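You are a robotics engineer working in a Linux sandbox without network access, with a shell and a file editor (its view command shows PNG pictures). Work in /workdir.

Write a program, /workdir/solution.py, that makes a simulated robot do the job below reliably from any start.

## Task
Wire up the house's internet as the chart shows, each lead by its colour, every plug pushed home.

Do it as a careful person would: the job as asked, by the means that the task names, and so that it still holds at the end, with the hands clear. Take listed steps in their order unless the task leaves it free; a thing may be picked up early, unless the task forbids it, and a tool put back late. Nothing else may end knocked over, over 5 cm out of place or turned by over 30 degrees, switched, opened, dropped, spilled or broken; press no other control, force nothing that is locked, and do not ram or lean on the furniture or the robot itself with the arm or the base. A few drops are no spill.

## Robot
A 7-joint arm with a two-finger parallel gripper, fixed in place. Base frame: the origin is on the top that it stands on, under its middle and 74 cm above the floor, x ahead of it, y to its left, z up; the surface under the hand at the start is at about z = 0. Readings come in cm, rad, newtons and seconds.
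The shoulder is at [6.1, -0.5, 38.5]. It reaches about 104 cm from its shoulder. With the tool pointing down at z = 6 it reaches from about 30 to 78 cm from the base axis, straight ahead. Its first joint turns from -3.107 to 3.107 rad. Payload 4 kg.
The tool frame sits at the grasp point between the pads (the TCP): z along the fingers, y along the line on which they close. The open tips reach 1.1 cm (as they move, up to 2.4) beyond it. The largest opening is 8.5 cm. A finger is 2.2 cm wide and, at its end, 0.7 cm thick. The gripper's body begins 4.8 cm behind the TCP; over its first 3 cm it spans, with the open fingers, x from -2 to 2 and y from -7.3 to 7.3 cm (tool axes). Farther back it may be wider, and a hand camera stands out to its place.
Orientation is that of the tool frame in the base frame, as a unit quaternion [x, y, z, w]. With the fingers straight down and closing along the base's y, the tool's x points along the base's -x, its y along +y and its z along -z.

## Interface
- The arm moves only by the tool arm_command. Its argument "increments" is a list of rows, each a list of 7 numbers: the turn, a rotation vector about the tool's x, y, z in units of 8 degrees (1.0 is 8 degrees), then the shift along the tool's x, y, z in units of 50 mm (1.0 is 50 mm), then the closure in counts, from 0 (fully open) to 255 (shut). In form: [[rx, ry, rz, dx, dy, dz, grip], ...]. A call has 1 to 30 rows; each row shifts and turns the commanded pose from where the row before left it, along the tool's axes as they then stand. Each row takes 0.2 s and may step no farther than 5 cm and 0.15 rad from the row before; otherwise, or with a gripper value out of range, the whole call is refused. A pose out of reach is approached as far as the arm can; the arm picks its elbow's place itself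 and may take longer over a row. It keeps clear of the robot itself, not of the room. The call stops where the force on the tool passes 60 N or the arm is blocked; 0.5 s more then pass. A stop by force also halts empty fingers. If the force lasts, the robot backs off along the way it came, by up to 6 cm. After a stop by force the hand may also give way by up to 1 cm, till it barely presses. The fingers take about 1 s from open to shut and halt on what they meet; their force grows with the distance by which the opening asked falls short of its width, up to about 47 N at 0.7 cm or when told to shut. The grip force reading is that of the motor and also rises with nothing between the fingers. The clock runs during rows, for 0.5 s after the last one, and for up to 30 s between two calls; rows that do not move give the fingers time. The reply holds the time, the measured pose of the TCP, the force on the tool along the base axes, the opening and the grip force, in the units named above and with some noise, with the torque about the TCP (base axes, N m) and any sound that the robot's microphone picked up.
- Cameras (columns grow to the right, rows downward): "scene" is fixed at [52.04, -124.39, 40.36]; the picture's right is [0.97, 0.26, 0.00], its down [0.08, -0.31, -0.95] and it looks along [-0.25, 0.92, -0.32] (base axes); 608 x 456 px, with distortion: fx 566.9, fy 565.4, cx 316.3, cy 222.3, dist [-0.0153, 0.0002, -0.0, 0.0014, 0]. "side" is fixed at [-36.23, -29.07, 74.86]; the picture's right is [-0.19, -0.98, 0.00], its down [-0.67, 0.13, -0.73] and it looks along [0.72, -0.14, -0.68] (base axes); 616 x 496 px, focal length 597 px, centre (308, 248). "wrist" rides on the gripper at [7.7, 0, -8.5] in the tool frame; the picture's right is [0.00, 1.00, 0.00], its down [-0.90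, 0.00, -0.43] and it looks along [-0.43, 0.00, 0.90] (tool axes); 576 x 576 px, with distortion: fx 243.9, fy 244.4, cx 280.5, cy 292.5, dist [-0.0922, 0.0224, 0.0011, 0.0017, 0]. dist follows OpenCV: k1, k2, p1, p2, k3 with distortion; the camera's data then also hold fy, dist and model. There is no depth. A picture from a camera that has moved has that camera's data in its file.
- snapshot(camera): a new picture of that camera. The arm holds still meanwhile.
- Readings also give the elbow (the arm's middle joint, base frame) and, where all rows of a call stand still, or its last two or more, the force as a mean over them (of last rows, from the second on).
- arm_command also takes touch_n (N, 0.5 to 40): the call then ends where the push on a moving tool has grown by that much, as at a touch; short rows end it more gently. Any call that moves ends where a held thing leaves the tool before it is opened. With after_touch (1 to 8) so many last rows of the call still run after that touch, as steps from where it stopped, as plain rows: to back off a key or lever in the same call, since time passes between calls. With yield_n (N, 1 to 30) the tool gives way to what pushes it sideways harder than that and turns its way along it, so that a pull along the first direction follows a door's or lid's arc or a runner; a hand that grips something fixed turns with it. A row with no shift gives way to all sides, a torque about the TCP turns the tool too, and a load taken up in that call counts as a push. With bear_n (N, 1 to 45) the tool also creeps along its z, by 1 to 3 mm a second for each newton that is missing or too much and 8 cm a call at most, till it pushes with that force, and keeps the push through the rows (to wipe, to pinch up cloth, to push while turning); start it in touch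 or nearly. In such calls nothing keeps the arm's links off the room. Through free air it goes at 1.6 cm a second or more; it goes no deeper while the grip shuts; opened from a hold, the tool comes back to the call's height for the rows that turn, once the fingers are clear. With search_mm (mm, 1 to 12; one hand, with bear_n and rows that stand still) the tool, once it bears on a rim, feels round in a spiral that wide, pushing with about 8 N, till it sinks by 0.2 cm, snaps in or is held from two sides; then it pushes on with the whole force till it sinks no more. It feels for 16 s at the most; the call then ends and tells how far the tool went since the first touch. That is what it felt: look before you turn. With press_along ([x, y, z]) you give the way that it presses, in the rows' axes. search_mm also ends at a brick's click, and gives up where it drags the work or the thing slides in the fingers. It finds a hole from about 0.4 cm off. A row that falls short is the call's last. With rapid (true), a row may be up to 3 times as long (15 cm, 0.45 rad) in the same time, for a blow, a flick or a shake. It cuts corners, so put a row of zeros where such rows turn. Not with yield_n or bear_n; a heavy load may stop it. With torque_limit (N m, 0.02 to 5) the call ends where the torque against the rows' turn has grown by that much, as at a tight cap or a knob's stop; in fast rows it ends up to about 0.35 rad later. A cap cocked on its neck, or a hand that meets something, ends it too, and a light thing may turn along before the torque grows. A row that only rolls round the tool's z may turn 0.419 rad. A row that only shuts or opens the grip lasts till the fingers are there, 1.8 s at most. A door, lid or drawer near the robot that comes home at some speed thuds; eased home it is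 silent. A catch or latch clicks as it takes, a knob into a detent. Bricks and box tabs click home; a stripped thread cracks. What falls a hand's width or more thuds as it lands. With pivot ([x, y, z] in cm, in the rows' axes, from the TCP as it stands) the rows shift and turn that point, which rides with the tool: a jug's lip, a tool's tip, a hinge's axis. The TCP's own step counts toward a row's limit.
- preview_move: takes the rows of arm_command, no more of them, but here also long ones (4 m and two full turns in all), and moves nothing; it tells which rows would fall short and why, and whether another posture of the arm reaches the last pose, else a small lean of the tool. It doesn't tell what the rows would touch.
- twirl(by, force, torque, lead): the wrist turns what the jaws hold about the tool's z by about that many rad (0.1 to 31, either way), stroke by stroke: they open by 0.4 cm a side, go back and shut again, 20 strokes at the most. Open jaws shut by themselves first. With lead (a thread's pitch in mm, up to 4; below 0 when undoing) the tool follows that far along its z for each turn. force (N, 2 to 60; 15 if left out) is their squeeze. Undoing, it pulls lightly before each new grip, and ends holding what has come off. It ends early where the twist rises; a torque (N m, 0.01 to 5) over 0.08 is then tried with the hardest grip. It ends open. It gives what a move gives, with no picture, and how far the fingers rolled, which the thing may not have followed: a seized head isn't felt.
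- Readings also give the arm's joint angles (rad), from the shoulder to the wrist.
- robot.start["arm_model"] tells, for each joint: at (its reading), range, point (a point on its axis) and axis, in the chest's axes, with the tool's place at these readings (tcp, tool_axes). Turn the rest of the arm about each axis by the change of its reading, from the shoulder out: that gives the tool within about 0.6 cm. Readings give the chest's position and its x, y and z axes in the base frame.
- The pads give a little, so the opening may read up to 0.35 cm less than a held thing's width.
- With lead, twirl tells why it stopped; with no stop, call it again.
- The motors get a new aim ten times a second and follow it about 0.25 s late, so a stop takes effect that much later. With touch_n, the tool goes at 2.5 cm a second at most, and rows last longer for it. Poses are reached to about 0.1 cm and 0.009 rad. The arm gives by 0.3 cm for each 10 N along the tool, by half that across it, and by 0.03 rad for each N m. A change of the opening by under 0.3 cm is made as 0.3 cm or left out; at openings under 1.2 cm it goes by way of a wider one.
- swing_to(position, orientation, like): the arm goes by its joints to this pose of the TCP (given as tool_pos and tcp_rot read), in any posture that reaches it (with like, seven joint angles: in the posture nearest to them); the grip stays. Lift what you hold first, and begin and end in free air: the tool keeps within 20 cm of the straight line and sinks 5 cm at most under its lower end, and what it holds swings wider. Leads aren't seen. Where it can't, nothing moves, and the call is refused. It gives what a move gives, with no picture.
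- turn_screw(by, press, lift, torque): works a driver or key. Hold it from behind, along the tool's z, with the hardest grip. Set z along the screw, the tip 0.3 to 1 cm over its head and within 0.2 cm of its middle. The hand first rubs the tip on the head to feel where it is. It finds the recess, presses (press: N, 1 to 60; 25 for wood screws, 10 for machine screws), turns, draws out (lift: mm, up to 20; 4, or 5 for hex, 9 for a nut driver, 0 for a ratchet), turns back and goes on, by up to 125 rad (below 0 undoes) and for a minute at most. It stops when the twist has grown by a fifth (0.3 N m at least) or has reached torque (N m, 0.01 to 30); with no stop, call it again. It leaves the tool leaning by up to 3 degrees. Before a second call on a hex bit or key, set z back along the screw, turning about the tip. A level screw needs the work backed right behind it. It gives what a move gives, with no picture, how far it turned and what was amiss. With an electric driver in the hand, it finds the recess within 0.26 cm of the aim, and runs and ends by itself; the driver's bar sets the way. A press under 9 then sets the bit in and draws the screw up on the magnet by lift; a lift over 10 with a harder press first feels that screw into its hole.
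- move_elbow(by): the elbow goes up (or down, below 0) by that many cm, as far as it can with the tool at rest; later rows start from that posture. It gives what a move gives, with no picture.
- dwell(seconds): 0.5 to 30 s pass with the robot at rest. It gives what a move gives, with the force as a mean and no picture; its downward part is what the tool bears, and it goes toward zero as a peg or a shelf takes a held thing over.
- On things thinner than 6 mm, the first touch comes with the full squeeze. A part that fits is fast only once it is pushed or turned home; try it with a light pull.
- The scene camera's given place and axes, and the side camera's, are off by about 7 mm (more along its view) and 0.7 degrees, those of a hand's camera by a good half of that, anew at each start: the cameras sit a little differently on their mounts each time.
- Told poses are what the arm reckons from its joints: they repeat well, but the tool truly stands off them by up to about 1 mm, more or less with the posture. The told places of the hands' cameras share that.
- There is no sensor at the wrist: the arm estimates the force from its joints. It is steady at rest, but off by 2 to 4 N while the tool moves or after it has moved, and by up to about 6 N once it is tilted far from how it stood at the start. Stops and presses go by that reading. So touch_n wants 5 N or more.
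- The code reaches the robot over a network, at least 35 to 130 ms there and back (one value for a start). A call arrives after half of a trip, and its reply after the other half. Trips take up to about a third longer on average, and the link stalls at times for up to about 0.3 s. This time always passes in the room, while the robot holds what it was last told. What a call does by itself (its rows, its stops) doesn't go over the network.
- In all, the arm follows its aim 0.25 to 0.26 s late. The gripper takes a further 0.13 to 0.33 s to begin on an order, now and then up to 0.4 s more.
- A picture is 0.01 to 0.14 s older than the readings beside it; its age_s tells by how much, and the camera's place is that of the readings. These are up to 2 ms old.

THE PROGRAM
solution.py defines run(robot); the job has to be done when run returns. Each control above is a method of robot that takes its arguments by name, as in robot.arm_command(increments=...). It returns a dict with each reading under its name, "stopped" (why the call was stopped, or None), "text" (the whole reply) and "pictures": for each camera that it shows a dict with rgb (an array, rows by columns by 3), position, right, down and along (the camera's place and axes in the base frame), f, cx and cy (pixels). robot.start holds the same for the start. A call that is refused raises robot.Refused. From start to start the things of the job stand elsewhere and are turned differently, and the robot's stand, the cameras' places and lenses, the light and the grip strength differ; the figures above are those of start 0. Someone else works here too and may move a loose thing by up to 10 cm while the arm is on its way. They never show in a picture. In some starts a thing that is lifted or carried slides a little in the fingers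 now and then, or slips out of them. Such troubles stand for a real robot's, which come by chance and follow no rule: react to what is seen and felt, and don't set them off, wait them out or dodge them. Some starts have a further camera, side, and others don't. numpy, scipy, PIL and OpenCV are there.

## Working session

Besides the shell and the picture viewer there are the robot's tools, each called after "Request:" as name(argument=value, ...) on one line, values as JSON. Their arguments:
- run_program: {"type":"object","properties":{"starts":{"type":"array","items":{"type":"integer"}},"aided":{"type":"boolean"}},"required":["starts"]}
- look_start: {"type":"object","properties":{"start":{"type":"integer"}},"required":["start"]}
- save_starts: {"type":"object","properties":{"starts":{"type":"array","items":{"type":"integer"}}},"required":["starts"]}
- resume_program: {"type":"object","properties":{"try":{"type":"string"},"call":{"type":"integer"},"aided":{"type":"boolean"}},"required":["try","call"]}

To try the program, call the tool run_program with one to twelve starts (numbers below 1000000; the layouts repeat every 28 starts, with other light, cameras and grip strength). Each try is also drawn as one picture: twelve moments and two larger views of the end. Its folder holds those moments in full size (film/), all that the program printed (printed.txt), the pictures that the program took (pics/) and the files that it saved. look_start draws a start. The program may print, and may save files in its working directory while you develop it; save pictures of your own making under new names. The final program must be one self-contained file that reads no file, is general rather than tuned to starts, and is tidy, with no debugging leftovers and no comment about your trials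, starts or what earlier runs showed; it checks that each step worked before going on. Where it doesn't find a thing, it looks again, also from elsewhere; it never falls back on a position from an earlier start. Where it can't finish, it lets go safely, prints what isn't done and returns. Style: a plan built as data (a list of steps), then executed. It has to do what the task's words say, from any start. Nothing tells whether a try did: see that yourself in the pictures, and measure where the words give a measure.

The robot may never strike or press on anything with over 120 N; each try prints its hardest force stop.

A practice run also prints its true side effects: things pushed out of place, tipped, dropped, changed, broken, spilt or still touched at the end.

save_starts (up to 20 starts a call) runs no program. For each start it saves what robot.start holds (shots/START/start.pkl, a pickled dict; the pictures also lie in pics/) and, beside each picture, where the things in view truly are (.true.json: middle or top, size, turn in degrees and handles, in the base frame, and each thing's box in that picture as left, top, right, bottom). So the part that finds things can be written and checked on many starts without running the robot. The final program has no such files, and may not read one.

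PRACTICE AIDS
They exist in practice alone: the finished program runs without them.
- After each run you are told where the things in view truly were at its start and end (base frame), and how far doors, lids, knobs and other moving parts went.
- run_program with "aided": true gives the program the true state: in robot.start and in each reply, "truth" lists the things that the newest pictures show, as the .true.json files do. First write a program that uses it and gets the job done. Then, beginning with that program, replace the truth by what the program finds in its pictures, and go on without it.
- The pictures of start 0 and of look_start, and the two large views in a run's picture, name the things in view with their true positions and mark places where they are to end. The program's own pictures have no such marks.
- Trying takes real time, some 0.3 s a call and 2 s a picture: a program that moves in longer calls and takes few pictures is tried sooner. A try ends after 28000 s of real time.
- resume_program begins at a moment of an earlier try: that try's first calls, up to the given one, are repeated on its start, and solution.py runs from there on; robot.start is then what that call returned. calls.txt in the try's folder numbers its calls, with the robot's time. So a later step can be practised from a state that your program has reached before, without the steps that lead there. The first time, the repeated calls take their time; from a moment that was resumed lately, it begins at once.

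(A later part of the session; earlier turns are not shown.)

Request:
run_program(starts=[607,647,669,663,645,648,650,652,654,657,659,667], aided=true)

```text
start 607: the program ran to its end; ended at 936 s after 763 calls; force stops 0; side effects: none; picture: runs/040_start607/film.png
truly, at the start (base frame, cm): yellow lead middle [7.6, -39.5, 0.5]; yellow plug middle [17.4, -32.6, 0.7], turned -77.0 degrees; yellow plug middle [20.7, -39.4, 0.7], turned -73.0 degrees; blue lead middle [32.9, -64.5, 0.4]; blue plug middle [36.5, -52.4, 0.7], turned -35.0 degrees; blue plug middle [43.0, -57.0, 0.7], turned -35.0 degrees; green lead middle [4.2, -32.0, 0.5]; green plug middle [10.3, -20.8, 0.7], turned -44.0 degrees; green plug middle [13.6, -25.3, 0.7], turned -33.0 degrees; red lead middle [38.6, -74.3, 0.4]; red plug middle [37.2, -61.8, 0.7], turned -11.0 degrees; red plug middle [45.0, -63.4, 0.7], turned -12.0 degrees; grey lead middle [26.9, -53.4, 0.4]; grey plug middle [27.7, -40.9, 0.7], turned -22.0 degrees; grey plug middle [35.1, -43.9, 0.7], turned -22.0 degrees; wiring chart middle [45.8, -17.1, 13.3], turned -39.0 degrees
truly, at the end (base frame, cm): yellow lead middle [14.5, -35.6, 1.7]; yellow plug middle [18.6, -23.2, 3.4], turned -45.0 degrees; yellow plug middle [27.4, -32.0, 3.4], turned -45.0 degrees; blue lead middle [31.1, -50.6, 1.6]; blue plug middle [30.4, -35.0, 3.4], turned -44.0 degrees; blue plug middle [46.9, -51.5, 3.4], turned -46.0 degrees; green lead middle [35.0, -53.8, 2.4]; green plug middle [32.7, -37.3, 3.4], turned -45.0 degrees; green plug middle [51.5, -56.1, 3.4], turned -47.0 degrees; red lead middle [31.2, -52.3, 1.8]; red plug middle [35.0, -39.7, 3.4], turned -44.0 degrees; red plug middle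 [44.5, -49.1, 3.4], turned -46.0 degrees; grey lead middle [39.7, -58.3, 1.8]; grey plug middle [37.4, -42.0, 3.4], turned -44.0 degrees; grey plug middle [56.1, -60.8, 3.4], turned -47.0 degrees; wiring chart middle [45.8, -17.1, 13.3], turned -39.0 degrees
red lead: the plug slipped out of the fingers
grey lead: the plug slipped out of the fingers
All ten plugs are home.

start 647: the program ran to its end; ended at 1010 s after 757 calls; force stops 0; side effects: none; picture: runs/040_start647/film.png
truly, at the start (base frame, cm): yellow lead middle [6.3, -48.4, 0.4]; yellow plug middle [20.2, -48.0, 0.7], turned -102.0 degrees; yellow plug middle [14.7, -56.9, 0.8], turned -108.0 degrees; blue lead middle [34.8, -61.9, 0.4]; blue plug middle [44.4, -53.7, 0.7], turned -68.0 degrees; blue plug middle [47.4, -61.2, 0.7], turned -68.0 degrees; green lead middle [11.4, -39.9, 0.4]; green plug middle [12.9, -27.4, 0.7], turned -25.0 degrees; green plug middle [20.2, -30.9, 0.7], turned -25.0 degrees; red lead middle [48.4, -75.6, 0.4]; red plug middle [55.9, -65.4, 0.7], turned -55.0 degrees; red plug middle [60.5, -72.0, 0.7], turned -55.0 degrees; grey lead middle [23.6, -55.7, 0.4]; grey plug middle [32.8, -47.0, 0.7], turned -64.0 degrees; grey plug middle [36.0, -54.3, 0.7], turned -66.0 degrees
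truly, at the end (base frame, cm): yellow lead middle [17.6, -38.4, 1.8]; yellow plug middle [22.1, -26.7, 3.4], turned -45.0 degrees; yellow plug middle [30.9, -35.5, 3.4], turned -45.0 degrees; blue lead middle [34.7, -54.2, 1.7]; blue plug middle [33.9, -38.5, 3.4], turned -45.0 degrees; blue plug middle [50.4, -55.0, 3.4], turned -46.0 degrees; green lead middle [38.6, -57.4, 2.4]; green plug middle [36.2, -40.9, 3.3], turned -45.0 degrees; green plug middle [55.1, -59.7, 3.4], turned -46.0 degrees; red lead middle [35.3, -56.3, 1.7]; red plug middle [38.6, -43.2, 3.4], turned -45.0 degrees; red plug middle [48.1, -52.7, 3.4], turned -45.0 degrees; grey lead middle [43.2, -61.9, 1.8]; grey plug middle [40.9, -45.5, 3.4], turned -44.0 degrees; grey plug middle [59.7, -64.3, 3.4], turned -46.0 degrees
grey lead: the fingers closed on nothing
All ten plugs are home.

start 669: the program ran to its end; ended at 1014 s after 827 calls; force stops 0; side effects: none; picture: runs/040_start669/film.png
truly, at the start (base frame, cm): yellow lead middle [22.0, -35.6, 0.4]; yellow plug middle [31.2, -26.9, 0.7], turned -65.0 degrees; yellow plug middle [34.5, -34.2, 0.7], turned -65.0 degrees; blue lead middle [41.9, -65.8, 0.5]; blue plug middle [43.4, -53.2, 0.7], turned -26.0 degrees; blue plug middle [50.6, -56.8, 0.7], turned -26.0 degrees; green lead middle [7.0, -33.0, 0.4]; green plug middle [18.0, -26.8, 0.7], turned -79.0 degrees; green plug middle [19.5, -34.7, 0.7], turned -79.0 degrees; red lead middle [47.4, -67.1, 0.4]; red plug middle [56.2, -57.9, 0.7], turned -62.0 degrees; red plug middle [59.8, -65.1, 0.7], turned -61.0 degrees; grey lead middle [35.6, -52.9, 0.4]; grey plug middle [40.1, -41.1, 0.7], turned -40.0 degrees; grey plug middle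 [46.3, -46.2, 0.7], turned -40.0 degrees
truly, at the end (base frame, cm): yellow lead middle [25.4, -32.4, 1.8]; yellow plug middle [29.2, -19.6, 3.4], turned -45.0 degrees; yellow plug middle [38.0, -28.5, 3.4], turned -45.0 degrees; blue lead middle [41.9, -47.0, 1.6]; blue plug middle [41.0, -31.5, 3.4], turned -45.0 degrees; blue plug middle [57.5, -47.9, 3.4], turned -46.0 degrees; green lead middle [45.6, -50.2, 2.4]; green plug middle [43.3, -33.8, 3.3], turned -45.0 degrees; green plug middle [62.1, -52.6, 3.4], turned -47.0 degrees; red lead middle [42.2, -49.2, 1.7]; red plug middle [45.7, -36.1, 3.4], turned -45.0 degrees; red plug middle [55.1, -45.6, 3.4], turned -46.0 degrees; grey lead middle [50.3, -54.8, 1.8]; grey plug middle [48.0, -38.5, 3.4], turned -44.0 degrees; grey plug middle [66.8, -57.3, 3.4], turned -46.0 degrees; wiring chart middle [62.8, -19.0, 13.3], turned -51.0 degrees
blue lead: the plug does not go in
All ten plugs are home.

start 663: the program ran to its end; ended at 896 s after 738 calls; force stops 0; side effects: none; picture: runs/040_start663/film.png
truly, at the start (base frame, cm): yellow lead middle [7.6, -39.5, 0.5]; yellow plug middle [17.4, -32.6, 0.7], turned -77.0 degrees; yellow plug middle [20.7, -39.4, 0.7], turned -73.0 degrees; blue lead middle [32.9, -64.5, 0.4]; blue plug middle [36.5, -52.4, 0.7], turned -35.0 degrees; blue plug middle [43.0, -57.0, 0.7], turned -35.0 degrees; green lead middle [4.2, -32.0, 0.5]; green plug middle [10.3, -20.8, 0.7], turned -44.0 degrees; green plug middle [13.6, -25.3, 0.7], turned -33.0 degrees; red lead middle [38.6, -74.3, 0.4]; red plug middle [37.2, -61.8, 0.7], turned -11.0 degrees; red plug middle [45.0, -63.4, 0.7], turned -12.0 degrees; grey lead middle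 [26.9, -53.4, 0.4]; grey plug middle [27.7, -40.9, 0.7], turned -22.0 degrees; grey plug middle [35.1, -43.9, 0.7], turned -22.0 degrees; wiring chart middle [45.8, -17.1, 13.3], turned -39.0 degrees
truly, at the end (base frame, cm): yellow lead middle [14.4, -35.5, 1.7]; yellow plug middle [18.5, -23.2, 3.4], turned -45.0 degrees; yellow plug middle [27.4, -32.0, 3.4], turned -46.0 degrees; blue lead middle [31.0, -50.5, 1.6]; blue plug middle [30.4, -35.0, 3.4], turned -44.0 degrees; blue plug middle [46.9, -51.5, 3.4], turned -45.0 degrees; green lead middle [35.1, -53.9, 2.4]; green plug middle [32.7, -37.3, 3.4], turned -45.0 degrees; green plug middle [51.5, -56.1, 3.4], turned -47.0 degrees; red lead middle [31.3, -52.3, 1.7]; red plug middle [35.0, -39.7, 3.4], turned -45.0 degrees; red plug middle [44.5, -49.1, 3.4], turned -46.0 degrees; grey lead middle [39.7, -58.3, 1.8]; grey plug middle [37.4, -42.0, 3.4], turned -44.0 degrees; grey plug middle [56.1, -60.8, 3.4], turned -47.0 degrees; wiring chart middle [45.8, -17.1, 13.3], turned -39.0 degrees
red lead: the plug slipped out of the fingers
red lead: the fingers closed on more than the plug
All ten plugs are home.

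start 645: the program ran to its end; ended at 3133 s after 2536 calls; force stops 0; side effects: none; picture: runs/040_start645/film.png
truly, at the start (base frame, cm): yellow lead middle [22.9, -35.5, 0.5]; yellow plug middle [25.9, -23.5, 0.8], turned -32.0 degrees; yellow plug middle [33.7, -28.1, 0.7], turned -40.0 degrees; blue lead middle [41.3, -60.5, 0.6]; blue plug middle [45.7, -48.2, 0.7], turned -37.0 degrees; blue plug middle [51.3, -53.7, 0.8], turned -35.0 degrees; green lead middle [16.5, -30.9, 0.5]; green plug middle [16.0, -17.9, 0.7], turned -14.0 degrees; green plug middle [23.5, -21.0, 0.7], turned -15.0 degrees; red lead middle [46.1, -69.0, 0.6]; red plug middle [55.0, -60.0, 0.7], turned -61.0 degrees; red plug middle [58.1, -66.4, 0.7], turned -58.0 degrees; grey lead middle [30.9, -49.7, 0.4]; grey plug middle [36.7, -38.5, 0.7], turned -46.0 degrees; grey plug middle [42.2, -44.2, 0.7], turned -46.0 degrees; wiring chart middle [60.6, -16.0, 13.3], turned -36.0 degrees
truly, at the end (base frame, cm): yellow lead middle [22.7, -33.3, 2.3]; yellow plug middle [13.0, -26.9, 1.2], turned 172.0 degrees; yellow plug middle [34.3, -25.0, 3.4], turned -46.0 degrees; blue lead middle [37.9, -41.1, 1.7]; blue plug middle [37.4, -27.9, 3.4], turned -46.0 degrees; blue plug middle [53.9, -44.4, 3.4], turned -47.0 degrees; green lead middle [40.6, -48.4, 1.8]; green plug middle [26.8, -43.0, 1.2], turned 21.0 degrees; green plug middle [58.5, -49.1, 3.4], turned -47.0 degrees; red lead middle [38.8, -45.0, 1.8]; red plug middle [42.1, -32.7, 3.4], turned -43.0 degrees; red plug middle [51.6, -42.1, 3.4], turned -47.0 degrees; grey lead middle [46.0, -49.3, 1.9]; grey plug middle [44.4, -34.9, 3.3], turned -45.0 degrees; grey plug middle [63.2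, -53.7, 3.4], turned -47.0 degrees; wiring chart middle [60.6, -16.0, 13.3], turned -36.0 degrees
grey lead: the fingers met something on their way down
green lead: the fingers met something on their way down
green lead: the fingers met something on their way down
green lead: the arm met resistance on its way
green lead: the arm met resistance on its way
green lead: the arm met resistance on its way
green lead: the arm met resistance on its way
green lead: the arm met resistance on its way
green lead: the arm met resistance on its way
green lead: the arm met resistance on its way
green lead: the arm met resistance on its way
yellow lead: the fingers met something on their way down
yellow lead: the fingers closed on nothing
yellow lead: the fingers closed on more than the plug
yellow lead: the fingers closed on more than the plug
yellow lead: the plug does not go in
green lead: the plug lies out of the hand's reach
green lead: the plug lies out of the hand's reach
green lead: the arm met resistance on its way
green lead: the plug lies out of the hand's reach
green lead: the plug lies out of the hand's reach
green lead: the plug lies out of the hand's reach
green lead: the plug lies out of the hand's reach
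green lead: the plug lies out of the hand's reach
yellow lead: the plug does not go in
green lead: the fingers closed on nothing
green lead: the fingers closed on nothing
green lead: the fingers closed on nothing
green lead: the fingers closed on nothing
green lead: there is no room to draw the plug out
green lead: the fingers closed on nothing
green lead: the arm does not reach the place
yellow lead: the plug is not where it was seen
Not done: green lead into router 2; yellow lead into modem LAN

start 648: the program ran to its end; ended at 1285 s after 1001 calls; force stops 0; side effects: none; picture: runs/040_start648/film.png
truly, at the start (base frame, cm): yellow lead middle [45.7, -27.8, 0.5]; yellow plug middle [42.6, -15.7, 0.7], turned -2.0 degrees; yellow plug middle [49.3, -15.9, 0.7], turned 1.0 degrees; blue lead middle [61.3, -25.9, 0.4]; blue plug middle [59.2, -13.3, 0.7], turned -10.0 degrees; blue plug middle [67.1, -14.9, 0.7], turned -7.0 degrees; green lead middle [26.7, -27.3, 0.4]; green plug middle [21.1, -16.0, 0.7], turned 8.0 degrees; green plug middle [29.0, -14.9, 0.7], turned 8.0 degrees; red lead middle [69.2, -38.4, 0.1]; red plug middle [66.7, -26.1, 0.7], turned -10.0 degrees; red plug middle [77.3, -27.7, 0.7], turned -22.0 degrees; grey lead middle [48.3, -25.2, 0.4]; grey plug middle [46.3, -11.9, 0.7], turned -9.0 degrees; grey plug middle [55.1, -15.2, 0.7], turned -11.0 degrees; wiring chart middle [37.8, 11.9, 13.3], turned 5.0 degrees
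truly, at the end (base frame, cm): yellow lead middle [36.4, -16.4, 2.3]; yellow plug middle [24.5, -8.3, 3.4], turned 0.0 degrees; yellow plug middle [37.0, -8.3, 3.4], turned 1.0 degrees; blue lead middle [52.8, -18.8, 1.6]; blue plug middle [41.2, -8.3, 3.4], turned 1.0 degrees; blue plug middle [64.5, -8.3, 3.4], turned -1.0 degrees; green lead middle [56.6, -17.9, 2.5]; green plug middle [44.5, -8.3, 3.4], turned -1.0 degrees; green plug middle [71.1, -8.3, 3.4], turned -2.0 degrees; red lead middle [54.4, -19.9, 1.7]; red plug middle [47.8, -8.3, 3.4], turned 0.0 degrees; red plug middle [61.2, -8.3, 3.4], turned -1.0 degrees; grey lead middle [62.0, -16.0, 2.4]; grey plug middle [51.1, -8.3, 3.3], turned 0.0 degrees; grey plug middle [77.7, -8.3, 3.4], turned -2.0 degrees; wiring chart middle [37.8, 11.9, 13.3], turned 5.0 degrees
yellow lead: the plug does not go in
blue lead: the arm met resistance on its way
green lead: the plug does not go in
All ten plugs are home.

start 650: the program ran to its end; ended at 1028 s after 796 calls; force stops 0; side effects: none; picture: runs/040_start650/film.png
truly, at the start (base frame, cm): yellow lead middle [10.4, -41.9, 0.4]; yellow plug middle [16.1, -30.6, 0.7], turned -45.0 degrees; yellow plug middle [21.8, -36.3, 0.7], turned -45.0 degrees; blue lead middle [26.5, -50.5, 0.4]; blue plug middle [36.8, -43.1, 0.7], turned -72.0 degrees; blue plug middle [39.1, -50.8, 0.7], turned -73.0 degrees; green lead middle [-6.2, -37.1, 0.3]; green plug middle [2.3, -27.7, 0.7], turned -60.0 degrees; green plug middle [6.2, -34.7, 0.7], turned -60.0 degrees; red lead middle [23.7, -70.6, 0.1]; red plug middle [31.2, -60.5, 0.7], turned -55.0 degrees; red plug middle [35.7, -67.1, 0.7], turned -55.0 degrees; grey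 lead middle [19.2, -50.7, 0.5]; grey plug middle [26.3, -40.8, 0.7], turned -57.0 degrees; grey plug middle [31.5, -46.8, 0.7], turned -56.0 degrees
truly, at the end (base frame, cm): yellow lead middle [11.2, -32.4, 1.8]; yellow plug middle [15.0, -19.6, 3.4], turned -46.0 degrees; yellow plug middle [23.9, -28.5, 3.4], turned -45.0 degrees; blue lead middle [27.7, -47.1, 1.6]; blue plug middle [26.8, -31.4, 3.4], turned -45.0 degrees; blue plug middle [43.3, -48.0, 3.4], turned -45.0 degrees; green lead middle [31.6, -50.4, 2.4]; green plug middle [29.2, -33.9, 3.3], turned -43.0 degrees; green plug middle [48.0, -52.6, 3.4], turned -46.0 degrees; red lead middle [28.1, -49.2, 1.7]; red plug middle [31.5, -36.2, 3.4], turned -44.0 degrees; red plug middle [41.0, -45.6, 3.4], turned -45.0 degrees; grey lead middle [36.1, -54.8, 1.8]; grey plug middle [33.9, -38.5, 3.4], turned -44.0 degrees; grey plug middle [52.6, -57.2, 3.4], turned -47.0 degrees; wiring chart middle [52.3, -20.3, 13.3], turned -51.0 degrees
blue lead: the plug does not go in
All ten plugs are home.

start 652: the program ran to its end; ended at 835 s after 678 calls; force stops 0; side effects: none; picture: runs/040_start652/film.png
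truly, at the start (base frame, cm): yellow lead middle [11.6, -42.0, 0.4]; yellow plug middle [18.0, -31.1, 0.7], turned -48.0 degrees; yellow plug middle [23.3, -37.1, 0.7], turned -49.0 degrees; blue lead middle [19.7, -55.5, 0.4]; blue plug middle [29.0, -45.1, 0.7], turned -60.0 degrees; blue plug middle [32.7, -59.1, 0.7], turned -85.0 degrees; green lead middle [-3.9, -27.4, 0.4]; green plug middle [5.6, -19.2, 0.7], turned -67.0 degrees; green plug middle [8.6, -26.6, 0.7], turned -68.0 degrees; red lead middle [36.7, -74.5, 0.4]; red plug middle [43.2, -63.7, 0.7], turned -50.0 degrees; red plug middle [48.4, -69.8, 0.7], turned -50.0 degrees; grey lead middle [18.5, -51.9, 0.5]; grey plug middle [24.9, -41.3, 0.7], turned -49.0 degrees; grey plug middle [30.3, -47.0, 0.7], turned -50.0 degrees
truly, at the end (base frame, cm): yellow lead middle [11.3, -32.4, 1.7]; yellow plug middle [15.0, -19.6, 3.4], turned -45.0 degrees; yellow plug middle [23.9, -28.5, 3.4], turned -45.0 degrees; blue lead middle [27.6, -47.1, 1.8]; blue plug middle [26.9, -31.5, 3.4], turned -45.0 degrees; blue plug middle [43.3, -47.9, 3.4], turned -46.0 degrees; green lead middle [31.6, -50.4, 2.4]; green plug middle [29.2, -33.8, 3.4], turned -45.0 degrees; green plug middle [48.0, -52.6, 3.4], turned -46.0 degrees; red lead middle [29.3, -49.8, 1.8]; red plug middle [31.5, -36.2, 3.4], turned -44.0 degrees; red plug middle [41.0, -45.6, 3.4], turned -45.0 degrees; grey lead middle [36.1, -54.8, 1.7]; grey plug middle [33.9, -38.5, 3.4], turned -44.0 degrees; grey plug middle [52.6, -57.3, 3.4], turned -47.0 degrees; wiring chart middle [54.0, -22.2, 13.3], turned -51.0 degrees
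red lead: the plug slipped out of the fingers
green lead: the plug slipped out of the fingers
All ten plugs are home.

start 654: the program ran to its end; ended at 912 s after 751 calls; force stops 0; side effects: none; picture: runs/040_start654/film.png
truly, at the start (base frame, cm): yellow lead middle [18.6, -47.5, 0.5]; yellow plug middle [20.6, -34.7, 0.7], turned -27.0 degrees; yellow plug middle [26.7, -38.8, 0.8], turned -21.0 degrees; blue lead middle [30.2, -65.3, 0.4]; blue plug middle [37.5, -55.0, 0.7], turned -54.0 degrees; blue plug middle [42.2, -61.5, 0.7], turned -54.0 degrees; green lead middle [11.3, -35.5, 0.4]; green plug middle [13.1, -23.1, 0.7], turned -27.0 degrees; green plug middle [20.2, -26.7, 0.7], turned -27.0 degrees; red lead middle [47.4, -75.1, 0.4]; red plug middle [51.4, -63.2, 0.7], turned -37.0 degrees; red plug middle [57.8, -68.0, 0.7], turned -37.0 degrees; grey lead middle [24.2, -55.2, 0.5]; grey plug middle [29.8, -44.8, 0.7], turned -51.0 degrees; grey plug middle [35.3, -48.6, 0.7], turned -41.0 degrees
truly, at the end (base frame, cm): yellow lead middle [15.0, -36.1, 1.8]; yellow plug middle [18.6, -23.2, 3.4], turned -45.0 degrees; yellow plug middle [27.4, -32.0, 3.4], turned -45.0 degrees; blue lead middle [31.0, -50.5, 1.7]; blue plug middle [30.4, -35.0, 3.4], turned -45.0 degrees; blue plug middle [46.9, -51.5, 3.4], turned -46.0 degrees; green lead middle [35.1, -53.8, 2.3]; green plug middle [32.7, -37.3, 3.4], turned -45.0 degrees; green plug middle [51.5, -56.1, 3.4], turned -46.0 degrees; red lead middle [33.3, -53.5, 1.7]; red plug middle [35.1, -39.7, 3.4], turned -43.0 degrees; red plug middle [44.5, -49.1, 3.4], turned -45.0 degrees; grey lead middle [39.1, -57.5, 1.9]; grey plug middle [37.4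, -42.0, 3.4], turned -44.0 degrees; grey plug middle [56.1, -60.8, 3.4], turned -47.0 degrees; wiring chart middle [47.7, -23.6, 13.3], turned -47.0 degrees
red lead: the fingers closed on nothing
All ten plugs are home.

start 657: the program ran to its end; ended at 757 s after 592 calls; force stops 0; side effects: none; picture: runs/040_start657/film.png
truly, at the start (base frame, cm): yellow lead middle [30.1, -20.3, 0.4]; yellow plug middle [29.1, -7.8, 0.7], turned -14.0 degrees; yellow plug middle [36.8, -9.6, 0.7], turned -14.0 degrees; blue lead middle [62.3, -27.2, 0.4]; blue plug middle [54.4, -17.3, 0.7], turned 20.0 degrees; blue plug middle [61.9, -14.6, 0.7], turned 20.0 degrees; green lead middle [31.6, -29.4, 0.4]; green plug middle [24.1, -19.3, 0.8], turned 17.0 degrees; green plug middle [31.7, -16.7, 0.7], turned 20.0 degrees; red lead middle [75.1, -26.6, 0.4]; red plug middle [70.3, -14.9, 0.7], turned 4.0 degrees; red plug middle [78.3, -14.4, 0.7], turned 4.0 degrees; grey lead middle [44.8, -18.4, 0.4]; grey plug middle [41.1, -6.4, 0.7], turned -1.0 degrees; grey plug middle [49.0, -6.6, 0.7], turned -1.0 degrees
truly, at the end (base frame, cm): yellow lead middle [25.9, -15.0, 1.8]; yellow plug middle [19.5, -3.3, 3.4], turned 0.0 degrees; yellow plug middle [32.0, -3.3, 3.4], turned 0.0 degrees; blue lead middle [47.8, -13.8, 1.7]; blue plug middle [36.2, -3.3, 3.4], turned 0.0 degrees; blue plug middle [59.5, -3.3, 3.4], turned -1.0 degrees; green lead middle [53.0, -13.3, 2.3]; green plug middle [39.6, -3.3, 3.3], turned 2.0 degrees; green plug middle [66.2, -3.3, 3.4], turned 0.0 degrees; red lead middle [51.6, -14.2, 1.8]; red plug middle [42.9, -3.3, 3.4], turned 2.0 degrees; red plug middle [56.3, -3.3, 3.4], turned 0.0 degrees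; grey lead middle [59.3, -13.2, 1.9]; grey plug middle [46.1, -3.3, 3.4], turned 0.0 degrees; grey plug middle [72.7, -3.3, 3.4], turned -1.0 degrees; wiring chart middle [38.9, 20.9, 13.3], turned -2.0 degrees
red lead: the arm met resistance on its way
All ten plugs are home.

start 659: the program ran to its end; ended at 1153 s after 872 calls; force stops 0; side effects: none; picture: runs/040_start659/film.png
truly, at the start (base frame, cm): yellow lead middle [38.5, -7.1, 0.4]; yellow plug middle [31.3, 3.3, 0.7], turned 17.0 degrees; yellow plug middle [38.9, 5.6, 0.7], turned 17.0 degrees; blue lead middle [71.7, 6.3, 0.3]; blue plug middle [60.7, 12.9, 0.7], turned 42.0 degrees; blue plug middle [67.1, 17.9, 0.7], turned 38.0 degrees; green lead middle [48.1, -17.0, 0.3]; green plug middle [40.1, -7.8, 0.7], turned 22.0 degrees; green plug middle [47.1, -4.1, 0.7], turned 21.0 degrees; red lead middle [76.8, 17.9, 0.4]; red plug middle [67.8, 26.7, 0.7], turned 27.0 degrees; red plug middle [74.9, 30.3, 0.7], turned 27.0 degrees; grey lead middle [58.6, 4.7, 0.4]; grey plug middle [46.8, 9.8, 0.7], turned 48.0 degrees; grey plug middle [52.6, 15.4, 0.7], turned 51.0 degrees; wiring chart middle [29.5, 42.5, 13.3], turned 42.0 degrees
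truly, at the end (base frame, cm): yellow lead middle [39.5, -2.9, 1.8]; yellow plug middle [26.7, 0.9, 3.4], turned 45.0 degrees; yellow plug middle [35.5, 9.7, 3.4], turned 45.0 degrees; blue lead middle [53.5, 13.0, 1.7]; blue plug middle [38.5, 12.6, 3.4], turned 44.0 degrees; blue plug middle [55.0, 29.2, 3.4], turned 44.0 degrees; green lead middle [57.4, 17.5, 2.4]; green plug middle [40.9, 15.0, 3.4], turned 45.0 degrees; green plug middle [59.7, 33.8, 3.4], turned 45.0 degrees; red lead middle [56.1, 13.9, 1.7]; red plug middle [43.2, 17.4, 3.4], turned 46.0 degrees; red plug middle [52.7, 26.9, 3.4], turned 45.0 degrees; grey lead middle [61.9, 22.1, 1.8]; grey plug middle [45.5, 19.7, 3.4], turned 46.0 degrees; grey plug middle [64.3, 38.5, 3.4], turned 44.0 degrees
green lead: the plug does not go in
All ten plugs are home.

start 667: the program ran to its end; ended at 905 s after 712 calls; force stops 0; side effects: none; picture: runs/040_start667/film.png
truly, at the start (base frame, cm): yellow lead middle [7.1, -43.9, 0.4]; yellow plug middle [14.1, -34.9, 0.7], turned 152.0 degrees; yellow plug middle [18.1, -41.0, 1.1], turned 94.0 degrees; blue lead middle [16.9, -59.2, 0.4]; blue plug middle [23.8, -48.2, 0.7], turned -50.0 degrees; blue plug middle [28.3, -54.8, 0.8], turned -48.0 degrees; green lead middle [-0.3, -29.9, 0.4]; green plug middle [3.4, -17.5, 0.7], turned -34.0 degrees; green plug middle [9.6, -22.7, 0.7], turned -34.0 degrees; red lead middle [29.6, -60.2, 0.4]; red plug middle [38.8, -51.9, 0.7], turned -68.0 degrees; red plug middle [42.3, -59.1, 0.7], turned -66.0 degrees; grey lead middle [18.6, -47.5, 0.5]; grey plug middle [26.3, -37.5, 0.7], turned -58.0 degrees; grey plug middle [30.5, -44.3, 0.7], turned -58.0 degrees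; wiring chart middle [46.2, -16.6, 13.3], turned -39.0 degrees
truly, at the end (base frame, cm): yellow lead middle [12.1, -31.3, 2.1]; yellow plug middle [15.0, -19.6, 3.4], turned 135.0 degrees; yellow plug middle [23.8, -28.5, 3.4], turned 134.0 degrees; blue lead middle [27.6, -47.1, 1.7]; blue plug middle [26.9, -31.5, 3.4], turned -44.0 degrees; blue plug middle [43.3, -48.0, 3.4], turned -45.0 degrees; green lead middle [31.5, -50.3, 2.4]; green plug middle [29.2, -33.8, 3.4], turned -45.0 degrees; green plug middle [48.0, -52.6, 3.4], turned -46.0 degrees; red lead middle [28.1, -49.1, 1.8]; red plug middle [31.5, -36.1, 3.4], turned -45.0 degrees; red plug middle [41.0, -45.6, 3.4], turned -45.0 degrees; grey lead middle [36.3, -54.9, 2.0]; grey plug middle [33.9, -38.5, 3.4], turned -44.0 degrees; grey plug middle [52.6, -57.3, 3.4], turned -47.0 degrees; wiring chart middle [46.2, -16.6, 13.3], turned -39.0 degrees
All ten plugs are home.
```

```bash
cd /workdir && cat lg.sh && ./lg.sh 040_start645 'grey t' 60 | cut -c1-260
```

```text
# usage: lg.sh run [from-regex] [n lines]
grep -v -e elbow -e ' -> ' -e 'move\] out' -e 'heard: snap$' -e 'inspect.* 0\.[01].* ok' -e 'inspect.* -0\..* ok' runs/$1/log.txt | python -c "
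import sys,re
t=sys.stdin.read()
t=re.sub(r'\n  ends (\d+) (.*)',lambda m:' ov'+m.group(1)+' '+re.sub(r'[\[\] ]|\.0\b','',m.group(2)),t)
t=re.sub(r'\n  for (\w+)',r' ->\1',t); t=re.sub(r'\n  (plug|cover|grip|took|spot|tug|held|felt|push|probe|phantom|moved|traced|secure|unwind)',r' | \1',t)
t=re.sub(r'(?<=\d)\.0\b','',t).replace(', ',',').replace('out of reach,approached as far as the arm can','OOR').replace('(1 is at the shoulder)','').replace(' way 0 ',' ').replace('the ','').replace(' arm_]',']').replace('arm was stopped on its way: stopped in row','STOP').replace(': force on tool changed by as much as was','')
t=re.sub(r' q 0\.9\d* ok','',t); t=re.sub(r'\n    \[\d+\] stopped in row \d+: touch','',t)
L=t.split('\n'); a=next((i for i,l in enumerate(L) if re.search(sys.argv[1],l)),0)
print('\n'.join(l[:300] for l in L[a:a+int(sys.argv[2])]))" "${2:-.}" "${3:-200}"
grey t 240 snap 49 call 205  ov2 12,-9,3,-9 ->106 | plug [12.1,-9.5,0.7] [-2,-1,1] q 0.82 ok | grip 20 boot in cost 1.16  
grey t 290 snap 54 call 240  ov2 5,-8 ->4 | plug [4.9,-7.7,0.7] [57,1,-2] q 0.89 ok | grip 0 body in cost 0  
  TROUBLE fingers met something on their way down [5.6,-8.1,3.3]
grey t 319 snap 60 call 269  ov2 6,-8 ->4 | plug [6.1,-8.2,0.7] [59,1,-4] q 0.88 ok | cover 0.32 | grip 37 nose SHIFT cost 2.08 slide [-1.4  1.4]  | spot [6.2,-12] 25 c 0.55
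grey t 357 snap 66 call 300  ov2 6,-11 ->4 | plug [6.5,-11,0.7] [47,2,-3] | grip 1 body in cost 0.3  
blue t 414 snap 77 call 354  ov2 11,-4 ->1 | plug [11,-4.3,0.8] [25,4,-2] | grip 0 body in cost 0  
red t 468 snap 85 call 397  ov2 26,-22,23,-14 ->3 | plug [22.4,-14.3,0.8] [-73,2,3] | grip 3 body in cost 2.99 way 0.72  
red t 519 snap 91 call 434  | unwind [-1.43,0.98,-0.76,1.66,0.41,0.75,-1.74] ov2 26,-22 ->101 | plug [25.3,-21.8,0.8] [-85,1,5] | grip 0 body in cost 0  
green t 586 snap 102 call 490  ov2 -18,-6,-25,-9 ->104 | plug [-17.8,-5.7,0.7] [29,1,-5] | grip 8 body in cost 0.1  
  TROUBLE fingers met something on their way down [-17.2,-6.6,3.3]
green t 615 snap 107 call 514  ov2 -18,-6,-25,-9 ->104 | plug [-17.8,-5.6,0.7] [30,2,-6] | grip 26 boot in cost 0.9  
  TROUBLE fingers met something on their way down [-16.4,-8.1,3.2]
green t 644 snap 113 call 541  ov2 -25,-9,-18,-5 ->104 | plug [-17.8,-5.5,0.7] [32,1,-6] q 0.91 TRUE d=[0.05,0.17,-0] yaw+1 tilt90 | grip 0 body in cost 1.75  
green t 706 snap 120 call 581  | unwind [-1.68,0.42,-0.74,2,0.29,0.86,-1.57] ov2 -6,-6 ->2 | plug [-6.7,-6.4,1.1] [58,17,-10] q 0.89 ok | cover 1.25 | grip [-7.9,-0.1] cable SHIFT cost 5.67 way 0.84   | tug [2,-8] to [-2,-12] c 3.48
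  TROUBLE arm met resistance on its way [-0.3,-11.6,4.3]
green t 748 snap 125 call 612  ov2 -6,-7 ->2 | plug [-6.1,-6.7,1.1] [55,18,-6] q 0.89 ok | cover 1.49 | grip [-7.9,-0.1] cable SHIFT cost 4.16 way 0.4   | tug [3,-7] to [-1,-12] c 3.25
  TROUBLE arm met resistance on its way [0.2,-11.7,4.3]
green t 785 snap 130 call 642  ov2 -6,-7 ->2 | plug [-6.1,-7.1,1.1] [56,18,-4] | cover 1.31 | grip [-7.9,-0.1] cable SHIFT cost 3.85 way 0.26   | tug [5,-2] to [-2,-9] c 3.35
  TROUBLE arm met resistance on its way [1.2,-10.7,4.2]
green t 821 snap 135 call 671  | unwind [-1.38,0.9,-0.71,1.72,0.74,0.84,-0.91] ov2 -6,-7 ->2 | plug [-5.5,-7,1.1] [58,18,-8] q 0.88 ok | cover 1.51 | grip 11 body in cost 4.24 way 0.77 slide [-6.8  1.8] 
  TROUBLE arm met resistance on its way [-7.8,-6.5,4.2]
green t 863 snap 141 call 705  ov2 -7,-6 ->2 | plug [-6.8,-6.1,1.1] [60,19,-2] | cover 1.35 | grip [-8,-0.1] cable SHIFT cost 6.26 way 0.8   | tug [6,-9] to [1,-13] c 4.92
  TROUBLE arm met resistance on its way [0.6,-11.9,4.2]
green t 900 snap 146 call 734  ov2 -6,-7 ->2 | plug [-5.4,-6.9,1] [51,14,-6] q 0.88 ok | cover 1.89 | grip 3 body in cost 4.06 way 0.62 slide [-4.8  1.3] 
  TROUBLE arm met resistance on its way [-7.7,-6.4,4.1]
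green t 936 snap 152 call 765  | unwind [-1.36,0.78,-0.66,2,0.65,0.67,-1.18] ov2 -7,-6 ->2 | plug [-7,-6.3,1] [60,16,-3] q 0.88 ok | cover 1.44 | grip [-7.9,-0.1] cable SHIFT cost 6.04 way 0.69   | tug [8,-2] to [0,-10] c 5.16
  TROUBLE arm met resistance on its way [2.1,-10,4]
green t 979 snap 157 call 798  ov2 -5,-6 ->2 | plug [-5.3,-6.4,1.6] [52,16,31] q 0.84 TRUE d=[0.09,-0.2,-0.19] yaw+11 tilt74 | cover 1.87 | grip 3 body in cost 2.93 way 0.15 slide [ 1.3 -4.8]  | took 0.36 | tug [6,-6] to [0,-12] c 4.41
  TROUBLE arm met resistance on its way [-4.5,-7,4.3]
green t 1021 snap 166 call 837 ASIDE ov2 -6,-7 ->2 | plug [-5.6,-7.6,1] [66,15,-2] | cover 1.5 | grip 37 nose SHIFT cost 3.58 way 0.36 slide [-3.4 -0.9]  | spot [6,-22.5] 0 c 1.76
yellow t 1075 snap 173 call 873  ov2 8,-34 ->LAN | plug [8.2,-34.5,-1.3] [173,27,3] q 0.61 ok | cover 0.2 | grip [-5.3,0.1] cable SHIFT cost 2.18   | tug [-11,9] to [1,-25] c 9.06
yellow t 1112 snap 176 call 895  ov2 10,-31 ->LAN | plug [9.8,-31,0.7] [-135,10,13] q 0.74 ok | grip 53 body SHIFT cost 1.6   | took 1.69 | spot [-12.7,-21] -50 c 2.37
yellow t 1159 snap 182 call 925  | unwind [-1.78,0.72,-0.64,2.13,0.84,0.56,0.42] ov2 11,-20 ->LAN | plug [10.7,-20.7,1.1] [1,-7,33] q 0.76 TRUE d=[-0.07,0.08,0.01] yaw+5 tilt95 | grip 48 boot SHIFT cost 3.25 way 0.3  
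  TROUBLE fingers met something on their way down [10.8,-22.9,3.7]
yellow t 1195 snap 188 call 956  ov2 10,-21 ->LAN | plug [10,-20.8,1.2] [-4,-8,32] q 0.78 TRUE d=[-0.04,0.06,-0.04] yaw+7 tilt98 | cover 0.05 | grip 47 nose SHIFT cost 2.83 way 0.14   | took 0
  TROUBLE fingers closed on nothing [10.3,-17.9,3.7]
yellow t 1224 snap 194 call 985  ov2 8,-21 ->LAN | plug [8.1,-21,1.3] [-9,-12,28] q 0.73 TRUE d=[-0.13,0.01,-0.03] yaw+9 tilt102 | cover 0.11 | grip 3 body in cost 0.98 way 0.09 slide [-0.9 -3.4]  | took 1.8
  TROUBLE fingers closed on more than plug [7.8,-22.6,3.6]
yellow t 1255 snap 200 call 1014  ov2 9,-21 ->LAN | plug [8.1,-21,1.3] [-12,-11,29] q 0.76 TRUE d=[-0.08,0.07,-0.04] yaw+9 tilt101 | cover 0.09 | grip 3 body in cost 2.32 way 0.24 slide [-0.9 -3.4]  | took 1.76
  TROUBLE fingers closed on more than plug [7.8,-22.6,3.7]
yellow t 1288 snap 206 call 1045  ov2 9,-21 ->LAN | plug [8.1,-21,1.3] [-14,-10,28] q 0.76 TRUE d=[-0.12,0,0.02] yaw+9 tilt101 | grip 5 body in cost 2 way 0.21   | took 1.73 | spot [-12.9,-13.5] -25 c 1.33
yellow t 1332 snap 212 call 1077  ov2 -5,-17 ->LAN | plug [-5.5,-17,1.5] [-43,-3,-27] q 0.75 TRUE d=[-0.16,0.07,0.16] yaw+8 tilt88 | cover 0.23 | grip 18 boot in cost 1.98 way 0.11 slide [-1.9  0.5]  | held TRUE d=[-0.13,0.22,0.06] yaw+9 tilt86 | felt 0.14 0.1
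  TROUBLE plug does not go in [-18.7,-6.2,5.4] | spot [-19.4,-13.5] 0 c 0.72
  inspect yellow WAN 0.06 TRUE d=[-0.16,0.12,-0.05] yaw-3 tilt91
  inspect green 104 -0.02 TRUE d=[-0.02,0.18,-0.05] yaw-2 tilt90
green t 1572 snap 231 call 1279  | traced 30.5 [3.07,-9.07,5.65] | traced 30.5 [3.07,-9.07,5.65] | traced 30.5 [3.07,-9.07,5.65] | traced 30.5 [3.1,-9.15,5.71] ov6 3,-9TRACED ->2 | phantom 0.33 | cover 0.13
  TROUBLE plug lies out of hand's reach [-0.8,-8.9,14.2]
green t 1601 snap 236 call 1301  | traced 33.5 [2.49,-10.53,8.35] | traced 30 [3.34,-8.94,5.42] | traced 30 [3.3,-8.9,5.37] | traced 30 [3.37,-8.92,5.39] ov6 3,-9TRACED ->2 | phantom 0.32 | cover 0.13
  TROUBLE plug lies out of hand's reach [-0.6,-8.7,13.9]
green t 1641 snap 245 call 1335  | traced 31 [2.7,-9.32,6.07] | traced 30 [3.33,-8.83,5.32] | traced 31.5 [2.54,-9.59,6.49] | traced 30 [3.42,-8.86,5.39] ov6 3,-9TRACED ->2 | phantom 0.31 | cover 0.1 | grip [-15.5,0.1] cable SHIFT cost 2.76 way 0.02   | took 0
  TROUBLE arm met resistance on its way [19.7,-12.6,4.7]
green t 1697 snap 254 call 1378  | unwind [-1.2,1.19,-0.75,0.97,0.73,1.2,-0.02] | traced 32.5 [3.7,-9.9,6.92] | traced 32 [3.75,-9.72,6.48] | traced 30.5 [4.23,-8.98,5.04] | traced 30 [4.65,-8.8,4.75] ov6 5,-9TRACED ->2 | phantom 0.32 | cover 0.14
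  TROUBLE plug lies out of hand's reach [0.7,-8.6,13.3]
green t 1744 snap 263 call 1415  | traced 32.5 [3.69,-9.93,6.85] | traced 30.5 [4.25,-9,5.06] | traced 31 [3.83,-9.19,5.31] | traced 30 [4.39,-8.78,4.56] ov6 4,-9TRACED ->2 | phantom 0.32 | cover 0.15
  TROUBLE plug lies out of hand's reach [0.4,-8.5,13]
green t 1783 snap 272 call 1449  | traced 32.5 [3.66,-9.97,6.89] | traced 32.5 [3.79,-9.94,6.99] | traced 30.5 [4.12,-9.02,5.01] | traced 30.5 [4.24,-9.02,5.04] ov6 4,-9TRACED ->2 | phantom 0.33 | cover 0.22
  TROUBLE plug lies out of hand's reach [0.3,-8.7,13.5]
green t 1823 snap 281 call 1483  | traced 33 [3.57,-10.14,7.19] | traced 32 [3.79,-9.69,6.4] | traced 31 [3.69,-9.04,5.01] | traced 30.5 [4.26,-8.94,4.97] ov6 4,-9TRACED ->2 | phantom 0.35 | cover 0.21
  TROUBLE plug lies out of hand's reach [0.4,-8.7,13.4]
green t 1862 snap 290 call 1517  | traced 33 [3.53,-10.2,7.37] | traced 32.5 [3.68,-9.92,6.88] | traced 31.5 [3.55,-9.3,5.61] | traced 30.5 [4.24,-8.92,4.86] ov6 4,-9TRACED ->2 | phantom 0.32 | cover 0.22
```

```bash
cd /workdir && for d in runs/040_*; do echo == $d; grep -n -E "felt|probe|does not go" $d/log.txt | cut -d: -f2- | tr -s ' ' | tr '\n' '|' | cut -c1-520; echo; done
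```

```text
== runs/040_start607
 felt 0.39 0.46 3| probe 0 -0.28| felt -0.1 0.23 6| felt -0.41 -0.42 9| felt -0.44 -0.4 9| felt -0.04 0.17 3| probe 0 0.24| probe 0 -0.28|

== runs/040_start645
 felt 0.14 0.17 9| felt 0.17 0.17 9| felt 0.11 0.14 9| felt 0.14 0.14 9| felt 0.04 0.06 9| felt 0.05 0.05 9| felt 0.03 0.04 9| felt 0.11 0.12 9| felt 0.06 0.08 9| TROUBLE the plug does not go in [-18.7, -6.2, 5.4]| felt 0.03 0.01 9| felt 0.03 0.02 9| felt 0.03 -0.0 9| felt 0.03 0.01 9| felt 0.01 -0.01 9| felt -0.03 -0.0 9| felt -0.02 0.01 9| felt 0.01 0.0 9| felt -0.02 -0.02 9| TROUBLE the plug does not go in [-18.6, -6.2, 5.4]|

== runs/040_start647
 felt 0.04 0.03 9| probe 0.21 0.08| felt 0.37 0.44 2|

== runs/040_start648
 TROUBLE the plug does not go in [-7.0, -4.8, 5.8]| felt 0.04 0.05 9| felt 0.03 0.06 9| felt 0.03 0.02 9| felt 0.02 0.06 9| felt 0.0 -0.0 9| felt -0.0 -0.01 9| felt -0.01 -0.01 9| felt 0.03 0.04 9| felt 0.01 0.0 9| TROUBLE the plug does not go in [0.4, -6.1, 5.2]| probe 0 -0.28|

== runs/040_start650
 felt 0.02 0.01 3| felt 0.3 0.34 3| felt 0.0 -0.02 3| felt -0.0 0.0 3| felt -0.03 -0.03 3| felt 0.19 0.35 3| felt -0.09 -0.06 3| felt -0.05 -0.05 3| felt -0.08 -0.08 6| TROUBLE the plug does not go in [-3.8, -6.1, 5.4]|

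== runs/040_start652
 felt 0.01 -0.01 9| felt 0.39 0.41 2| probe 0.21 0.08|

== runs/040_start654
 felt 0.31 0.54 2| probe 0 -0.28|

== runs/040_start657

== runs/040_start659
 felt 0.24 0.26 9| felt -0.18 -0.14 9| felt 0.02 0.17 9| felt -0.06 0.09 9| felt -0.34 -0.32 9| felt -0.35 -0.35 9| felt -0.35 -0.37 9| felt -0.16 0.05 9| felt -0.48 -0.47 9| TROUBLE the plug does not go in [27.6, -6.1, 5.5]|

== runs/040_start663
 felt 0.24 0.62 2| probe -0.16 0|

== runs/040_start667
 probe -0.16 0| felt 0.28 0.61 2| felt 0.09 0.41 2|

== runs/040_start669
 felt 0.38 0.4 2| TROUBLE the plug does not go in [-2.9, -4.3, 5.4]| probe 0 -0.56|
```

```bash
cd /workdir && cat tops.py; python tops.py "[('040_start645',[13,16,19,25,26,34])]" 3 0.14 2>&1 | tail -3; for s in 648 650 659 669; do ./lg.sh 040_start$s . 200 | grep -B1 -A1 'does not go in' | cut -c1-215; echo; done
```

```text
# usage: tops.py "[(run,[snap idx of first overview,...])]" : stitched top views at the start of attempts
from ds import *
import re
def top(r,idx,z=0.6,cell=0.2):
    al,inw=np.arange(-36,52,cell),np.arange(7,-33,-cell)
    g=r.site.pose.points(plane_grid(z*UP,heading(0),heading(90),al,inw)); best=np.full(g.shape[:2],1e9); out=np.zeros(g.shape,np.uint8)
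    for i in idx:
        v=r.view(i); d=np.linalg.norm(g-v.place,axis=2); ok=v.sample(np.ones(v.rgb.shape[:2],np.float32),g)>.99
        m=ok&(d<best); out[m]=v.sample(v.rgb,g)[m]; best[m]=d[m]
    out=np.clip(out*(200/np.percentile(out,85)),0,255).astype(np.uint8)
    return np.ascontiguousarray(out[:,:,::-1])
def attempts(r):
    t=open(r.d+'/log.txt').read()
    return [(m.group(1),int(m.group(2))) for m in re.finditer(r'^(\w+) t \d+ snap (\d+)',t,re.M)]
if __name__=='__main__':
    ims=[]
    for d,ks in eval(sys.argv[1]):
        r=Run(d); A=attempts(r)+[('end',len(r.snaps)-1)]
        for k in ks:
            c,i=A[k]; idx=[i]
            if c!='end':
                hi=lambda j: j<len(r.snaps) and r.snaps[j]['pic']['position'][2]>27.5
                while hi(i): i+=1
                idx=[]
                while i>0 and hi(i-1): i-=1; idx.append(i)
            ims.append(label(top(r,[j for j in idx if j<len(r.snaps)],cell=float(sys.argv[3]) if len(sys.argv)>3 else .2),'%s #%d %s'%(d[9:],k,c)))
    cv2.imwrite('tmp/a.png',mont(ims,int(sys.argv[2]) if len(sys.argv)>2 else 3))
yellow t 101 snap 23 call 74  ov2 -18,-13,3,-10 ->WAN | plug [2.8,-10.2,0.7] [-25,1,2] | grip 3 body in cost 0.95 way 0.18   | push 0.33 19  | push 0.16 12  | push 0.35 17  | push 0.33 17  | push 0.07 13  | push 0.0
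  TROUBLE plug does not go in [-7,-4.8,5.8] | spot [-7,-10.5] 0 c 0.57
yellow t 207 snap 28 call 156  ov2 -7,-10,-19,-12 ->WAN | plug [-7.1,-10.4,0.6] [3,-1,-1] | grip 0 body in cost 0.27   ov2 15,-6,23,-8
--
green t 916 snap 132 call 701  ov2 8,-10 ->2 | plug [8.2,-10.5,0.8] [40,5,-4] | cover 0.7 | grip 26 boot in cost 1.16 way 0.02 slide [-0. -2.]  | held TRUE d=[-0.02,0.2,0] yaw+1 tilt91 | felt 0.04 0.05 9 | felt 0.03
  TROUBLE plug does not go in [0.4,-6.1,5.2] | spot [-2.4,-13.5] 0 c 1.14
green t 1128 snap 139 call 876  ov2 -4,-15 ->2 | plug [-4.5,-15.5,0.9] [63,10,-6] | cover 0.1 | grip 0 body in cost 0.43 slide [-1.   1.7] 

blue t 409 snap 70 call 327  ov2 7,-8 ->1 | plug [7.3,-7.9,0.7] [32,2,-6] | cover 0.6 | grip 24 boot in cost 1.61 slide [-1.9 -0.5]  | felt 0.02 0.01 3 | felt 0.3 0.34 3 | felt 0 -0.02 3 | felt -0 0 3 | felt -0.03 -
  TROUBLE plug does not go in [-3.8,-6.1,5.4] | spot [-0.2,-10.5] 0 c 0.59
blue t 590 snap 75 call 473  ov2 -2,-10 ->1 | plug [-1.7,-9.8,0.7] [52,2,-3] | grip 0 body in cost 0  

green t 716 snap 113 call 547  ov2 -16,-17,-9,-19 ->104 | plug [-8.7,-19.2,0.7] [-24,0,1] | cover 0.21 | grip 19 boot in cost 1.34 slide [ 1.4 -1.4]  | felt 0.24 0.26 9 | felt -0.18 -0.14 9 | felt 0.02 0.17 9 | felt
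  TROUBLE plug does not go in [27.6,-6.1,5.5] | spot [8.7,-12] 0 c 1.73
green t 897 snap 119 call 676  ov2 8,-12,-6,-16 ->104 | plug [8.6,-11.5,0.7] [5,3,-3] | cover 0.26 | grip 2 body in cost 0.24 slide [-0.5 -1.9] 

blue t 346 snap 62 call 293  ov2 15,-7 ->1 | plug [14.7,-7.3,1.1] [-17,9,8] q 0.89 ok | grip 0 body in cost 0   | push -0.08 14  | push -0.07 13  | push 0.21 15  | push -0.05 13  | push -0.11 14  | push 0.07 13  | p
  TROUBLE plug does not go in [-2.9,-4.3,5.4] | spot [-3,-10.5] 0 c 0.58
blue t 451 snap 67 call 375  ov2 -3,-10 ->1 | plug [-3,-9.9,0.7] [15,-1,-1] q 0.89 ok | grip 1 body in cost 0.3  
```

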